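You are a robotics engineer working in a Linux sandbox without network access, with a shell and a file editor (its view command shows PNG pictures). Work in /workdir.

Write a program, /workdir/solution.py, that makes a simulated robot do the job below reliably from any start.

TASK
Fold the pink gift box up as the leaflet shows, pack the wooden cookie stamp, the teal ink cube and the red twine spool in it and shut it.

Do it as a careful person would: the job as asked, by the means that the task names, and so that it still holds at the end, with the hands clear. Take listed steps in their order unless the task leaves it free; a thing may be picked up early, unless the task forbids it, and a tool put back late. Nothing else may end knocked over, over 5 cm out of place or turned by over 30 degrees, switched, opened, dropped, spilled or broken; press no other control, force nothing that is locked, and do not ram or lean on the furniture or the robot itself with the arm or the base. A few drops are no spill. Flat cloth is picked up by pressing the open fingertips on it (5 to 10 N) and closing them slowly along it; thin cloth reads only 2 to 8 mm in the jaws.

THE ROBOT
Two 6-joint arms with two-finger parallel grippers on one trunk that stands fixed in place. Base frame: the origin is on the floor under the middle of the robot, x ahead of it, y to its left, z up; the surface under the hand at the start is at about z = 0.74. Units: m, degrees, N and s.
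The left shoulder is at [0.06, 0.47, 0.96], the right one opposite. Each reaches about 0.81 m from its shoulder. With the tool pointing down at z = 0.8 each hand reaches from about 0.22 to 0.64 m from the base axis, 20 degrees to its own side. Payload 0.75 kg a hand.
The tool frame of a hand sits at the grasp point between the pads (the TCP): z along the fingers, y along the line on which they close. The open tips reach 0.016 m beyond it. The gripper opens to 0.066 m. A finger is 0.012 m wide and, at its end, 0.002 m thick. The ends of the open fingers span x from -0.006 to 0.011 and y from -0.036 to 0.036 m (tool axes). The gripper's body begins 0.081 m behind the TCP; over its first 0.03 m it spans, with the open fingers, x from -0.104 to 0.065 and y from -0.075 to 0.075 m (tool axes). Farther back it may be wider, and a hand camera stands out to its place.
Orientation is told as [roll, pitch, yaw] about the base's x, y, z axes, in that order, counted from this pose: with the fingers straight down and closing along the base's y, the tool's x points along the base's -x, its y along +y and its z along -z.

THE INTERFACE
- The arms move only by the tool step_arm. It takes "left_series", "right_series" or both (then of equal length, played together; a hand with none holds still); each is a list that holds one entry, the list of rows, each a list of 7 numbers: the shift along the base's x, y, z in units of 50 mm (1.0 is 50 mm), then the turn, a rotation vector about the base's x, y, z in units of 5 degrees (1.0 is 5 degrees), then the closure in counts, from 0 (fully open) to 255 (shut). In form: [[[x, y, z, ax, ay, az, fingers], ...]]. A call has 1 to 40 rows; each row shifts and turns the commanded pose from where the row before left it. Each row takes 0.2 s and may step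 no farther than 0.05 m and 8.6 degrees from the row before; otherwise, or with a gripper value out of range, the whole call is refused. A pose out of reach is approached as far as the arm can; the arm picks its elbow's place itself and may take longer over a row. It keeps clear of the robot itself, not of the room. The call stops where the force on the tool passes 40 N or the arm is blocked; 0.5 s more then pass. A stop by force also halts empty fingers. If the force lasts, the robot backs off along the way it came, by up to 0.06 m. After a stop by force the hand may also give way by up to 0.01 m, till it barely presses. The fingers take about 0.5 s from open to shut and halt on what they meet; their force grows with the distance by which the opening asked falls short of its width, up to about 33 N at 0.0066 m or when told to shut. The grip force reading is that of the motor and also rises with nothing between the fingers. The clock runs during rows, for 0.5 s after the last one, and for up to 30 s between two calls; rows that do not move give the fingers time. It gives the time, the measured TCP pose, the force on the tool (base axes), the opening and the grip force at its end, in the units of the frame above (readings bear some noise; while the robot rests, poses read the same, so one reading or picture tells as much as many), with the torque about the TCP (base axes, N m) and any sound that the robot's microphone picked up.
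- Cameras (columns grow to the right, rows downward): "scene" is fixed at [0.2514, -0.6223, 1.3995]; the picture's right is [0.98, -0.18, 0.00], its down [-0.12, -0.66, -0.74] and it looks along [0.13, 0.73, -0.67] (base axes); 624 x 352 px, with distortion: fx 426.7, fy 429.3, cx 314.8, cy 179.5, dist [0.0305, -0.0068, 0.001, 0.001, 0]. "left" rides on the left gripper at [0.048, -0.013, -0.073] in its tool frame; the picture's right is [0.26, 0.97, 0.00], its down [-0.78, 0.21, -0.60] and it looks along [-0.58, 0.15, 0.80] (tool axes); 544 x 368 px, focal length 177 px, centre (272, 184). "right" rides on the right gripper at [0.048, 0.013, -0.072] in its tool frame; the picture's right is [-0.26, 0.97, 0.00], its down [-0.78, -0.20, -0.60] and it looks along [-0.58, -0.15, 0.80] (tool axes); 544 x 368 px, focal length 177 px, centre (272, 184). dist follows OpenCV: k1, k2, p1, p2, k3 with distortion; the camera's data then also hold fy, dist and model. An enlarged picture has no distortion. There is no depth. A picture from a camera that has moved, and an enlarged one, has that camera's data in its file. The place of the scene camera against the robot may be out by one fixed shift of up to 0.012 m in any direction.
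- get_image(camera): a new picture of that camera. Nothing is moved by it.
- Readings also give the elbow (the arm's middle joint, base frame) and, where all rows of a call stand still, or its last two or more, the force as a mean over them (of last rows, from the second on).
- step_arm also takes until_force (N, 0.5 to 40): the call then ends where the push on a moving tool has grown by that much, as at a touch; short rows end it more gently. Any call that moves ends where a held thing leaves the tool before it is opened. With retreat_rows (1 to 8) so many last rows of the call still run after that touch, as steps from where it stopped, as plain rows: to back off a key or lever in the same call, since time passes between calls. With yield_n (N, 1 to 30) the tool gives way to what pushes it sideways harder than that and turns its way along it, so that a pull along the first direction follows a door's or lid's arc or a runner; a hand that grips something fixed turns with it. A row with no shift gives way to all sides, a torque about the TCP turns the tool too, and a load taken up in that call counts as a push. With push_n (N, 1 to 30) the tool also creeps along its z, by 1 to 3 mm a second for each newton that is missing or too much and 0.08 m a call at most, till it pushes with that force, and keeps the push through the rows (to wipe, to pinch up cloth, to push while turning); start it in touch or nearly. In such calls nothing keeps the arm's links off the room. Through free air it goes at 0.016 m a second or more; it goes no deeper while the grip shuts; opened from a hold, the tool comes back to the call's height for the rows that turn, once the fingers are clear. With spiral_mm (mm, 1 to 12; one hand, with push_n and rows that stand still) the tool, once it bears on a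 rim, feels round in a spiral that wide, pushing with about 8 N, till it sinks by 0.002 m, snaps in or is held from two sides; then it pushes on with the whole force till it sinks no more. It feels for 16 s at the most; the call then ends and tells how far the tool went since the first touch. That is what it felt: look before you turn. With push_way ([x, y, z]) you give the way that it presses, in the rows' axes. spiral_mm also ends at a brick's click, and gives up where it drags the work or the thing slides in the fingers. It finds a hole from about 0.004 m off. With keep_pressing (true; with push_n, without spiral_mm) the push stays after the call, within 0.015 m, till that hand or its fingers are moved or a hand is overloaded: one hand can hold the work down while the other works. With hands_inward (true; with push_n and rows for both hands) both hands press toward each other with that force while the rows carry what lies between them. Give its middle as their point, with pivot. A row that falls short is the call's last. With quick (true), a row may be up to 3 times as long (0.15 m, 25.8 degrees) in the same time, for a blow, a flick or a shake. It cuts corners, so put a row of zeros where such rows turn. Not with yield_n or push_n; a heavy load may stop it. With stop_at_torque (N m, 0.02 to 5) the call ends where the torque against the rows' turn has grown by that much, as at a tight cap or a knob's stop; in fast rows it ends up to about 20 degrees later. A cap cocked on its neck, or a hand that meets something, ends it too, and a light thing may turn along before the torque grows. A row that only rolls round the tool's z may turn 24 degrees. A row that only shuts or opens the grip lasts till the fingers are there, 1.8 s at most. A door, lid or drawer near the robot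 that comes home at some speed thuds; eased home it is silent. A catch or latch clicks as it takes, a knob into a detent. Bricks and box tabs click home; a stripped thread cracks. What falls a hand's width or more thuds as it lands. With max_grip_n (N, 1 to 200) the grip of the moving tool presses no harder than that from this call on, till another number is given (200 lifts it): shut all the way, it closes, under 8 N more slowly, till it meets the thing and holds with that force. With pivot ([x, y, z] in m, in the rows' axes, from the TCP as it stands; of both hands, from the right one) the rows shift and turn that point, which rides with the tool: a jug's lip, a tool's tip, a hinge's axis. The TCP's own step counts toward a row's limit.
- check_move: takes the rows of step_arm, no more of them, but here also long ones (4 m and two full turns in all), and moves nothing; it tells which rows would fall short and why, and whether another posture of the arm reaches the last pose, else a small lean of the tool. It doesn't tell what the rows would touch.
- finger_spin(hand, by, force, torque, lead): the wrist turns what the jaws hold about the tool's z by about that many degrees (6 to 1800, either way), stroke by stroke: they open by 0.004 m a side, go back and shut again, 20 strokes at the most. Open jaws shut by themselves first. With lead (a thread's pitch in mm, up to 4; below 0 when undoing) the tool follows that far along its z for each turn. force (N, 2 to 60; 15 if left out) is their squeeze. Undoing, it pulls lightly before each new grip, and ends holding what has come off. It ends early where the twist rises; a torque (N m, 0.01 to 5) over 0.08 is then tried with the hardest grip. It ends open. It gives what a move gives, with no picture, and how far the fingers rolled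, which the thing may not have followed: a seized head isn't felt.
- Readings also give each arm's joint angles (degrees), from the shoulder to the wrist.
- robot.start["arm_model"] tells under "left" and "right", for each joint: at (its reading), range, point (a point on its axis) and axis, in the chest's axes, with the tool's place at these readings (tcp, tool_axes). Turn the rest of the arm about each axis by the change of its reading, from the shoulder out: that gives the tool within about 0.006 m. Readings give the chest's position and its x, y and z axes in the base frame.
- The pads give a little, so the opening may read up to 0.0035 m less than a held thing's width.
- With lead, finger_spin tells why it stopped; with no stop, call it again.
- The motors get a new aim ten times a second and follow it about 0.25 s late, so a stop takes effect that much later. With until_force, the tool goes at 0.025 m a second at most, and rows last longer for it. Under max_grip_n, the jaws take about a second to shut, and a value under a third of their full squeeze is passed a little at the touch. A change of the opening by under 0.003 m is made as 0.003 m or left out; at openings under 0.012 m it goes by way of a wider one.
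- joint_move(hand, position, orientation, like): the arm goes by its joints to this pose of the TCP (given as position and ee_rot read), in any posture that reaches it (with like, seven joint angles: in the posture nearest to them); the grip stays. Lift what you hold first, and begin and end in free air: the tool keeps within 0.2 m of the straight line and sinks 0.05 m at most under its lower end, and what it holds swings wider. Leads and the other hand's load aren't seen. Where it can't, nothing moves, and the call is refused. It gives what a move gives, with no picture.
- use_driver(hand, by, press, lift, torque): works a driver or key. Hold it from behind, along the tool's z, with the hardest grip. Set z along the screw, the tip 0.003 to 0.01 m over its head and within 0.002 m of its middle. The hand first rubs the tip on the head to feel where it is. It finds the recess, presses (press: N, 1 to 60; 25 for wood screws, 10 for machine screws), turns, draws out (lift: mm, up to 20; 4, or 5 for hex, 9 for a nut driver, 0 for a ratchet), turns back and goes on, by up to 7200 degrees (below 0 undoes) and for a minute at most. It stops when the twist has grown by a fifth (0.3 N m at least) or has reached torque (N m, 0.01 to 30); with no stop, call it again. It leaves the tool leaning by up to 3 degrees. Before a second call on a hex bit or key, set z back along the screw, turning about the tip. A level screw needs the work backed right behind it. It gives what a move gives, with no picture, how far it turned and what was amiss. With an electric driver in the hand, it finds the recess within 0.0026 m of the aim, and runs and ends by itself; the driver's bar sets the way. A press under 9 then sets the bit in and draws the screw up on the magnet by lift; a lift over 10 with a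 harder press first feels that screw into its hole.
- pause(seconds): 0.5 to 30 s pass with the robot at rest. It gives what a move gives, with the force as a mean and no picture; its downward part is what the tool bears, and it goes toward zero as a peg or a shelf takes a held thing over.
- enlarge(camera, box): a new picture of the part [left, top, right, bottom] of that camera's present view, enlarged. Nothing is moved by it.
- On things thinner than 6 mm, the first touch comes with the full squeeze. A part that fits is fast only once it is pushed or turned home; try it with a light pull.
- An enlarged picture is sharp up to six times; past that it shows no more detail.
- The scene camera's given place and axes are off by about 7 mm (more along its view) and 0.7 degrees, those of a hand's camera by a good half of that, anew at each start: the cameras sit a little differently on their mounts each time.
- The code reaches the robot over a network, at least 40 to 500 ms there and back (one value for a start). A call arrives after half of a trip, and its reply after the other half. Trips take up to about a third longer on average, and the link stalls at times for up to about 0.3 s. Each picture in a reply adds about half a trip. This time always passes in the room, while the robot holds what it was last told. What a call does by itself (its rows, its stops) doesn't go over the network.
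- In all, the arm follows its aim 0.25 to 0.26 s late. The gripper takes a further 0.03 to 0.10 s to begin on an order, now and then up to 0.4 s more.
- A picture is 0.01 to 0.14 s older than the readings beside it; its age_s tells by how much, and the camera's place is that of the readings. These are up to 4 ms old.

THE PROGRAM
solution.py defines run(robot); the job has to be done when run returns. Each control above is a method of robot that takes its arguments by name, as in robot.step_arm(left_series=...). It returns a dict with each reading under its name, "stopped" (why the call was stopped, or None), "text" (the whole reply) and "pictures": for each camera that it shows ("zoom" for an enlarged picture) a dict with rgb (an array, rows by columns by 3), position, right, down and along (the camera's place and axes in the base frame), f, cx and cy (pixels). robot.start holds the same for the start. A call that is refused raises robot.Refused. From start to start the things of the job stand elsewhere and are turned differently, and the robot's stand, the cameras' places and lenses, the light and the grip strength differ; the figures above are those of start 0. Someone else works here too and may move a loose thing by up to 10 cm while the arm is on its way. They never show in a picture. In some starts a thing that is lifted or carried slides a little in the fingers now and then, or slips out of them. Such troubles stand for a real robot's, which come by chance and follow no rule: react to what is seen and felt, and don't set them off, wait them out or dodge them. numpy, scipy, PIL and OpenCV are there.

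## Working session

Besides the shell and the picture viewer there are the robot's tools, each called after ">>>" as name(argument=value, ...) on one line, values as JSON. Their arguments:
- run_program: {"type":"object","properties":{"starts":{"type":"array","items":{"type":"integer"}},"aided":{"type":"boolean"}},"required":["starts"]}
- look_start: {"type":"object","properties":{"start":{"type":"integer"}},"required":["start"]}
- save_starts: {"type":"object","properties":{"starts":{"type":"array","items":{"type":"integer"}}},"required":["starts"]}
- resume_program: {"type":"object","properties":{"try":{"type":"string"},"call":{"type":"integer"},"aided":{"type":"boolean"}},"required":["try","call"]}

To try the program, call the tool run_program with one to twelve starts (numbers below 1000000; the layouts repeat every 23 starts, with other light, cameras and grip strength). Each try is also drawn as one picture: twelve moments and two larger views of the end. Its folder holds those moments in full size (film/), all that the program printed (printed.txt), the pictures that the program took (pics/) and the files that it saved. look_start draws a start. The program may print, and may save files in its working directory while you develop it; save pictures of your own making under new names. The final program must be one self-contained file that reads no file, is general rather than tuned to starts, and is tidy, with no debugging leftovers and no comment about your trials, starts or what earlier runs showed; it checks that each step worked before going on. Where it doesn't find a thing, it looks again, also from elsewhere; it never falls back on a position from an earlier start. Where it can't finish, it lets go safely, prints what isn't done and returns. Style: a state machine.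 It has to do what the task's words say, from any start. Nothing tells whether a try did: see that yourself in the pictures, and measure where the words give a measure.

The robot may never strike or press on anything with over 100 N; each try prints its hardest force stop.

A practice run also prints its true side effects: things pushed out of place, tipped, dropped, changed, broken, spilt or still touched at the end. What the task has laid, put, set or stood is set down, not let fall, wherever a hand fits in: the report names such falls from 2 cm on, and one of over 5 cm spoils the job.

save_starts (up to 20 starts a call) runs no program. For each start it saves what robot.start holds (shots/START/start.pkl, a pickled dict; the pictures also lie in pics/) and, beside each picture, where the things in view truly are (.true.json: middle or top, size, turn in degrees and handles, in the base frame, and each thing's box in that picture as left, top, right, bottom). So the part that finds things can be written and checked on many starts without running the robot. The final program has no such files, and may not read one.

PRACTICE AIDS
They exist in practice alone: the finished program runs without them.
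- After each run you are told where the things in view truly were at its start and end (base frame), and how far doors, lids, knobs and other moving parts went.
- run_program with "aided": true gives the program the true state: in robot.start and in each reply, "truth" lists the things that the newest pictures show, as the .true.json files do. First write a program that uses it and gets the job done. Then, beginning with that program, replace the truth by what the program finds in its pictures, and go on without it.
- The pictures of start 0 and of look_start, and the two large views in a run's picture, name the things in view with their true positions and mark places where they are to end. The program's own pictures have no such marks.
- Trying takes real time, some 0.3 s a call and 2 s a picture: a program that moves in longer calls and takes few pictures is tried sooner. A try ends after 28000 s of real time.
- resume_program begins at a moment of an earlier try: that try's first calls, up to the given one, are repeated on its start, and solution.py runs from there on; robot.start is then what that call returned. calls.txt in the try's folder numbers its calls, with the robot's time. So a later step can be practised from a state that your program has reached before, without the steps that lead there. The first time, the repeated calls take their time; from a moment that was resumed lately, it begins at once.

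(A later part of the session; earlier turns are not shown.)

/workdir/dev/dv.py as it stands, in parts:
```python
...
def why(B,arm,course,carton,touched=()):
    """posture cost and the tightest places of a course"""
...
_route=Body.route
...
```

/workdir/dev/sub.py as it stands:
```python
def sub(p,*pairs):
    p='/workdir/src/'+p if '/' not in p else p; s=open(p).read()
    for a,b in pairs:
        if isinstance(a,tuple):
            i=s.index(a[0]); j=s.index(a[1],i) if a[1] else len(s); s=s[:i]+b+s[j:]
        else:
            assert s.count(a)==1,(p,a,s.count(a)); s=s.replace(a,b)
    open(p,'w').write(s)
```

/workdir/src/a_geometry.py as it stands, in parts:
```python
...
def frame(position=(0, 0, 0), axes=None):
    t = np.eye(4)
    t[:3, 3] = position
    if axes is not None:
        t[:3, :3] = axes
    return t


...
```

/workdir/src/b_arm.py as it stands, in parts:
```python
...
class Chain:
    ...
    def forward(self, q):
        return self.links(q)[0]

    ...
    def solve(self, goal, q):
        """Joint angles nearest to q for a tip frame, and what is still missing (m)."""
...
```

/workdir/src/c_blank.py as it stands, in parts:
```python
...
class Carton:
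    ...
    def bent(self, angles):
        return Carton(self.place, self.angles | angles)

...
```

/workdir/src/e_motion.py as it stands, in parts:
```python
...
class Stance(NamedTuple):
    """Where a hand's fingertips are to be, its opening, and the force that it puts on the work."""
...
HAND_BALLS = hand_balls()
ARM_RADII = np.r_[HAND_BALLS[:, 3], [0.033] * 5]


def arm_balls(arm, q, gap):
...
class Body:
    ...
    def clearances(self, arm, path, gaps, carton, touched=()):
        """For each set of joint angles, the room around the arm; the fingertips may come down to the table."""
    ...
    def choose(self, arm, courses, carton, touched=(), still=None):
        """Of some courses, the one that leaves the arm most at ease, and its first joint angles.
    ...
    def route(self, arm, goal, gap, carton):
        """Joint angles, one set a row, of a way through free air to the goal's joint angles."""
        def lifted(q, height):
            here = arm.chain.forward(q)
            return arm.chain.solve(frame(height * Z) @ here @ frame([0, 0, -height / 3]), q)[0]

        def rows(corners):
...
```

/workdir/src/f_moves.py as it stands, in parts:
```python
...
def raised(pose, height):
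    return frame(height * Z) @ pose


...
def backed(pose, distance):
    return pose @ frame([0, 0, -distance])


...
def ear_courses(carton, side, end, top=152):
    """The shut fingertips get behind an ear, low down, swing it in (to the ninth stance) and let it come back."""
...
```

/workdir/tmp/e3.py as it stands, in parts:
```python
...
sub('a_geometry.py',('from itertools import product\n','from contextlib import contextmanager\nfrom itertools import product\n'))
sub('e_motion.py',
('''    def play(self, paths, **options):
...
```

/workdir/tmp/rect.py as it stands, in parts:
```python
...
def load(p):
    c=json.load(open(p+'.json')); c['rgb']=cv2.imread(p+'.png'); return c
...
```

```bash
cd /workdir; cat > dev/routes.py <<'P'
"""re-plan the route to the left back ear from logged states"""
import sys; sys.path.insert(0,'/workdir/dev')
from dj import *
for d in sorted(glob.glob('/workdir/runs/091_*')):
    snaps=pickle.load(open(d+'/snaps.pkl','rb')); S,_=pickle.load(open(d+'/states.pkl','rb')); obs=pickle.load(open(d+'/obs.pkl','rb'))
    V,name,T,_=next(v for v in map(pickle.loads,snaps.values()) if v[1]=='fold_front_ear')
    n1=next(n for n,v in snaps.items() if pickle.loads(v)[1]=='fold_front_ear')
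    o=[x for x in obs if x['n']<=n1][-2]; B=V['body']; B.robot=None; B.arms=pickle.loads(S[o['n']])[0]; B.left,B.right=B.arms['left'],B.arms['right']
    c=V['carton'].bent({'left back ear':0}); a=B.left
    course,goal=B.choose(a,ear_courses(c,'left','back',156),c,['left back ear'])
    t=time.time(); path=dv._route(B,a,goal,a.gap,c); room=B.clearances(a,path,[a.gap]*len(path),c)
    print(d[-2:],(c.place*[1e3,1e3,57.3]).round(),'rows',len(path),'elbow min %.0f goal %.0f'%(np.degrees(np.min(path,0)[2]),np.degrees(goal[2])),'room %.0f end %.0f'%(room.min()*1e3,room[-1]*1e3),'%.1fs'%(time.time()-t),why(B,a,[Stance(a.chain.forward(path[room.argmin()]),a.gap)],c).split(') ')[1])
P
python3 dev/routes.py; python3 - <<'P'
import sys; sys.path.insert(0,'dev')
from sub import sub
sub('e_motion.py',('''        def lifted(q, height):
            here = arm.chain.forward(q)
            return arm.chain.solve(frame(height * Z) @ here @ frame([0, 0, -height / 3]), q)[0]
''','''        def lifted(q, height):
            lift = arm.chain.solve(raised(backed(arm.chain.forward(q), height / 3), height), q)[0]
            return lift + max(min(LEAST_BEND, q[2]) - lift[2], 0) * np.array([0, -0.5, 1, 0, 0, 0])
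'''),('ARM_RADII = np.r_[HAND_BALLS[:, 3], [0.033] * 5]\n','ARM_RADII = np.r_[HAND_BALLS[:, 3], [0.033] * 5]\nLEAST_BEND = np.radians(40)                # with a straighter elbow the force readings run wild\n'))
P
echo; python3 dev/routes.py
```

```text
73 [373. 239. -34.] rows 17 elbow min 28 goal 41 room 15 end 15 0.0s 
75 [366. 246. -32.] rows 55 elbow min 25 goal 51 room 16 end 16 0.3s 
79 [368. 242. -32.] rows 31 elbow min 39 goal 48 room 16 end 16 0.2s 
80 [369. 242. -31.] rows 31 elbow min 40 goal 49 room 15 end 15 0.1s 
81 [370. 245. -32.] rows 31 elbow min 38 goal 47 room 15 end 15 0.1s 
82 [370. 244. -32.] rows 18 elbow min 47 goal 47 room 13 end 16 0.0s 
83 [377. 248. -32.] rows 31 elbow min 34 goal 45 room 16 end 16 0.1s 
84 [381. 242. -34.] rows 56 elbow min 2 goal 34 room 15 end 15 0.4s 
85 [374. 240. -33.] rows 31 elbow min 31 goal 43 room 15 end 15 0.1s 
86 [371. 245. -33.] rows 28 elbow min 33 goal 44 room 14 end 16 0.1s 
87 [364. 246. -33.] rows 55 elbow min 25 goal 50 room 15 end 15 0.3s 
88 [371. 244. -32.] rows 31 elbow min 37 goal 47 room 15 end 15 0.1s 

73 [373. 239. -34.] rows 23 elbow min 41 goal 41 room 11 end 15 0.7s left wing/fing10@0:11
75 [366. 246. -32.] rows 55 elbow min 40 goal 51 room 13 end 16 0.4s 
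79 [368. 242. -32.] rows 31 elbow min 40 goal 48 room 15 end 16 0.1s 
80 [369. 242. -31.] rows 31 elbow min 40 goal 49 room 15 end 15 0.1s 
81 [370. 245. -32.] rows 31 elbow min 40 goal 47 room 14 end 15 0.1s 
82 [370. 244. -32.] rows 18 elbow min 47 goal 47 room 13 end 16 0.0s 
83 [377. 248. -32.] rows 32 elbow min 40 goal 45 room 12 end 16 0.7s 
84 [381. 242. -34.] rows 56 elbow min 34 goal 34 room 9 end 15 1.0s left wing/fing10@0:9
85 [374. 240. -33.] rows 32 elbow min 40 goal 43 room 10 end 15 0.7s left wing/fing10@0:10
86 [371. 245. -33.] rows 32 elbow min 40 goal 44 room 11 end 16 0.6s left wing/fing10@0:11
87 [364. 246. -33.] rows 48 elbow min 41 goal 50 room 15 end 15 0.6s 
88 [371. 244. -32.] rows 31 elbow min 40 goal 47 room 14 end 15 0.1s 
```

```bash
cd /workdir; python3 - <<'P'
import sys; sys.path.insert(0,'dev')
from sub import sub
sub('e_motion.py',('np.array([0, -0.5, 1, 0, 0, 0])','np.array([0, -0.5, 1, 0, -0.5 * np.cos(lift[3]), 0])'))
P
python3 dev/routes.py; cat src/a_geometry.py | sed -n 36,90p; cat src/c_blank.py
```

```text
73 [373. 239. -34.] rows 18 elbow min 40 goal 41 room 14 end 15 0.1s 
75 [366. 246. -32.] rows 54 elbow min 40 goal 51 room 15 end 16 0.3s 
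79 [368. 242. -32.] rows 31 elbow min 40 goal 48 room 16 end 16 0.1s 
80 [369. 242. -31.] rows 31 elbow min 40 goal 49 room 15 end 15 0.1s 
81 [370. 245. -32.] rows 31 elbow min 40 goal 47 room 15 end 15 0.1s 
82 [370. 244. -32.] rows 18 elbow min 47 goal 47 room 13 end 16 0.0s 
83 [377. 248. -32.] rows 32 elbow min 40 goal 45 room 14 end 16 0.1s 
84 [381. 242. -34.] rows 55 elbow min 34 goal 34 room 14 end 15 0.4s 
85 [374. 240. -33.] rows 33 elbow min 40 goal 43 room 13 end 15 0.1s 
86 [371. 245. -33.] rows 31 elbow min 40 goal 44 room 14 end 16 0.1s 
87 [364. 246. -33.] rows 54 elbow min 40 goal 50 room 13 end 15 0.4s 
88 [371. 244. -32.] rows 31 elbow min 40 goal 47 room 15 end 15 0.1s 
def rotation(v):
    """Matrix of a rotation vector."""
    x, y, z = v
    angle = (x * x + y * y + z * z) ** 0.5
    if angle < 1e-12:
        return np.eye(3)
    k = np.array([[0, -z, y], [z, 0, -x], [-y, x, 0]]) / angle
    return np.eye(3) + np.sin(angle) * k + (1 - np.cos(angle)) * k @ k


def turn(axis, degrees):
    return rotation(np.asarray(axis, float) * np.radians(degrees))


def rotvec(matrix):
    return Rotation.from_matrix(matrix).as_rotvec()


def frame(position=(0, 0, 0), axes=None):
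    t = np.eye(4)
    t[:3, 3] = position
    if axes is not None:
        t[:3, :3] = axes
    return t


def apply(t, points):
    return np.asarray(points, float) @ t[:3, :3].T + t[:3, 3]


def inverse(t):
    return frame(-t[:3, :3].T @ t[:3, 3], t[:3, :3].T)


def blend(a, b, share):
    step = rotvec(b[:3, :3] @ a[:3, :3].T)
    return frame(a[:3, 3] + share * (b[:3, 3] - a[:3, 3]), rotation(share * step) @ a[:3, :3])


def apart(a, b):
    """Distance (m) and angle (degrees) between two frames."""
    cosine = (np.trace(a[:3, :3].T @ b[:3, :3]) - 1) / 2
    return np.linalg.norm(a[:3, 3] - b[:3, 3]), np.degrees(np.arccos(np.clip(cosine, -1, 1)))


def tool_axes(along, closing):
    """Tool axes with the fingers pointing along one direction and closing near another."""
    z = unit(along)
    y = unit(closing - np.dot(closing, z) * z)
    return np.column_stack([cross(y, z), y, z])


def mirrored(half):
    return half + [(x, -y) for x, y in half[::-1] if y != 0]


HALF_OUTLINE = [
    (-111.8, 0), (-113.1, 5), (-116.8, 8.6), (-121.7, 9.8), (-121.7, 90), (-119.5, 90), (-118.2, 120),
    (-104, 145), (-66.3, 145), (-61.5, 140.5), (-61, 93), (-59.5, 95), (-59.8, 157.5), (-56, 157.5),
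    (-53.3, 224), (-42.5, 224), (-40, 226.6), (-22, 226.6), (-19.5, 224), (19.5, 224), (22, 226.6),
    (40, 226.6), (42.5, 224), (53.3, 224), (56, 157.5), (59.8, 157.5), (59.5, 95), (61, 93),
    (61.5, 140.5), (66.3, 145), (104, 145), (118.2, 120), (119.5, 92), (122, 90), (124.5, 84),
    (126.5, 93), (130, 100.8), (140.4, 113.6), (154.3, 125.3), (172.5, 137), (211, 137), (230, 84),
    (238, 84), (238, 78.7), (272, 78.7), (282, 77), (290, 71), (294, 63), (295, 55), (295, 0)]
OUTLINE = np.array(mirrored(HALF_OUTLINE)) * MM


def lying(x, y, yaw):
    """Frame of a thing that lies on the table."""
    return frame([x, y, TABLE], rotation([0, 0, yaw]))


def side_panels(side, s):
    """The panels on one side of the blank: parent, a point of the crease, outward heading, corners."""
    ear = [(61, 90), (61.5, 140.5), (66.3, 145), (104, 145), (118.2, 120), (119.5, 90)]
    wing = [(124.5, 82.5), (126.5, 93), (130, 100.8), (140.4, 113.6), (154.3, 125.3), (172.5, 137),
            (211, 137), (230, 82.5)]
    panels = {
        "front ear": ("front", (-90, 90), [(-x, y) for x, y in ear]),
        "back ear": ("back", (90, 90), ear),
        "outer": ("base", (0, 93.3), [(-59.7, 93.3), (-59.7, 156.4), (59.7, 156.4), (59.7, 93.3)]),
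        "top": (side + " outer", (0, 156.4), [(-56, 156.4), (-56, 163), (56, 163), (56, 156.4)]),
        "inner": (side + " top", (0, 163), [(-56, 163), (-53.3, 224), (53.3, 224), (56, 163)]),
        "wing": ("lid", (180, 82.5), wing)}
    return {f"{side} {name}": (parent, (x, s * y), 90 * s, [(u, s * v) for u, v in corners])
            for name, (parent, (x, y), corners) in panels.items()}


PANELS = {
    "base": (None, (0, 0), 0, mirrored([(-59, 93.3), (59, 93.3)])),
    "front": ("base", (-59, 0), 180, mirrored([(-121.7, 90), (-59, 90)])),
    "back": ("base", (59, 0), 0, mirrored([(59, 90), (122, 90)])),
    "lid": ("back", (122, 0), 0, mirrored([(122, 82.5), (237, 82.5)])),
    "tuck": ("lid", (237, 0), 0, mirrored([(237, 78.7)] + HALF_OUTLINE[-6:-1])),
    **side_panels("left", 1), **side_panels("right", -1)}


def borders(corners):
    """Outward normals and distances of a convex panel's edges."""
    corners = np.array(corners) * MM
    normals = (np.roll(corners, -1, 0) - corners)[:, ::-1] * [1, -1]
    normals /= np.linalg.norm(normals, axis=1, keepdims=True)
    normals *= np.sign(((corners - corners.mean(0)) * normals).sum(1))[:, None]
    return normals, (corners * normals).sum(1)


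BORDERS = {name: borders(panel[3]) for name, panel in PANELS.items()}


def family(name):
    """A panel and all that hang on it."""
    return [name] + [kin for child, panel in PANELS.items() if panel[0] == name for kin in family(child)]


class Carton:
    """The box as far as it is folded: its place on the table and the angle of every crease."""

    def __init__(self, place, angles=None):
        self.place = np.array(place, float)
        self.angles = {name: 0.0 for name in PANELS} | (angles or {})
        self.frames = {}
        self.coming = []                       # later shapes that the arms are to leave room for

    def bent(self, angles):
        return Carton(self.place, self.angles | angles)

    @property
    def base(self):
        return lying(*self.place)

    def moved(self, place):
        return Carton(place, self.angles)

    @property
    def shown(self):
        """The panels that are not tucked away."""
        hidden = [f"{side} {name}" for side in SIDES for name in ("inner", "front ear", "back ear")
                  if self.angles[side + " top"] + self.angles[side + " inner"] > 165]
        if self.angles["lid"] > 80:
            hidden += ["left wing", "right wing", "tuck"]
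        return [name for name in PANELS if name not in hidden]

    def crease(self, name):
        """Frame on a panel's crease, fixed to its parent: x outward, z to the inside of the fold."""
        parent, (x, y), heading, _ = PANELS[name]
        return self.panel(parent) @ frame([x * MM, y * MM, 0], turn(Z, heading))

    def flap(self, name):
        """The crease's frame, turned with the panel."""
        return self.crease(name) @ frame(axes=turn(Y, -self.angles[name]))

    def panel(self, name):
        """Frame that takes a panel's points from the middle plane of the flat blank to their place."""
        parent, (x, y), heading, _ = PANELS[name]
        if parent is None:
            return self.base @ frame([0, 0, CARD / 2])
        if name not in self.frames:
            self.frames[name] = self.flap(name) @ inverse(frame([x * MM, y * MM, 0], turn(Z, heading)))
        return self.frames[name]

    def beside(self, name, points):
        """How far points lie beyond a panel's border, and how far to the inside of its middle plane."""
        local = apply(inverse(self.panel(name)), points)
        normals, distances = BORDERS[name]
        return (local[..., :2] @ normals.T - distances).max(-1), local[..., 2]


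def rim_samples(step=0.004):
    """Points on the cut edges and creases of the flat blank: their panels, places, outward normals, and which are cut."""
    def between(a, b):
        count = int(np.linalg.norm(b - a) / step)
        return [np.r_[a + (k + 0.5) / count * (b - a), 0] for k in range(count)]

    flat, samples = Carton((0, 0, 0)), []
    for a, b in zip(OUTLINE, np.roll(OUTLINE, -1, 0)):
        for point in between(a, b):
            owner = np.argmin([flat.beside(name, point)[0] for name in PANELS])
            samples.append((owner, point, cross(Z, unit(np.r_[b - a, 0])), True))
    for owner, (name, (parent, spot, heading, corners)) in enumerate(PANELS.items()):
        if parent:
            outward = turn(Z, heading) @ X
            ends = sorted(np.array(corners) * MM, key=lambda corner: corner @ outward[:2])[:2]
            for point, s in product(between(*ends), (1, -1)):
                point = point + (np.r_[spot, 0] * MM - point) @ outward * outward
                samples.append((owner, point, s * outward, False))
    return [np.array(column) for column in zip(*samples)]


RIM_PANELS, RIM_POINTS, RIM_NORMALS, RIM_CUT = rim_samples()
```

```bash
cd /workdir; ls pics tmp | head -60; ls runs | head -8; find runs/00[0-3]_* -name "*zoom*.png" | head
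```

```text
pics:

tmp:
D.pkl
a.png
b.png
c_blank_old.py
cal1.pkl
d1.pkl
d1.txt
d2.pkl
d2.txt
d_vision_old.py
dry1.txt
dry2.txt
e0a.txt
e0b.txt
e1.py
e1a.txt
e1b.txt
e2.py
e3.py
e4.py
ed.py
edge.pkl
g1.py
g2.py
g3.py
g4.py
g5.py
g6.py
g7.py
g8.py
g9.py
guard.pkl
i1.txt
i2.txt
ie0.txt
ie1.txt
lay.py
lay2.py
lay3.py
lenses.pkl
lidh.py
log.pkl
main6.py
main7.py
p1.py
p2.py
p3.py
p4.py
p5.py
p6.py
p7.py
q1.py
rb.py
rect.py
rect2.py
s9.png
sheet0.png
002_start1
003_start7
004_start7
005_start7
006_start1
007_start1
008_start1
009_start1
```

```bash
cd /workdir; wc src/*.py; ls runs | tail -15
```

```text
    87    366   2440 src/a_geometry.py
   165   1050   8414 src/b_arm.py
   137    866   6418 src/c_blank.py
   301   1972  15852 src/d_vision.py
   163   1330   9450 src/d_witems.py
   293   1788  14881 src/e_motion.py
   653   3871  31219 src/f_moves.py
   549   2656  26002 src/g_job.py
  2348  13899 114676 total
090_start76
090_start77
090_start78
091_start73
091_start75
091_start79
091_start80
091_start81
091_start82
091_start83
091_start84
091_start85
091_start86
091_start87
091_start88
```

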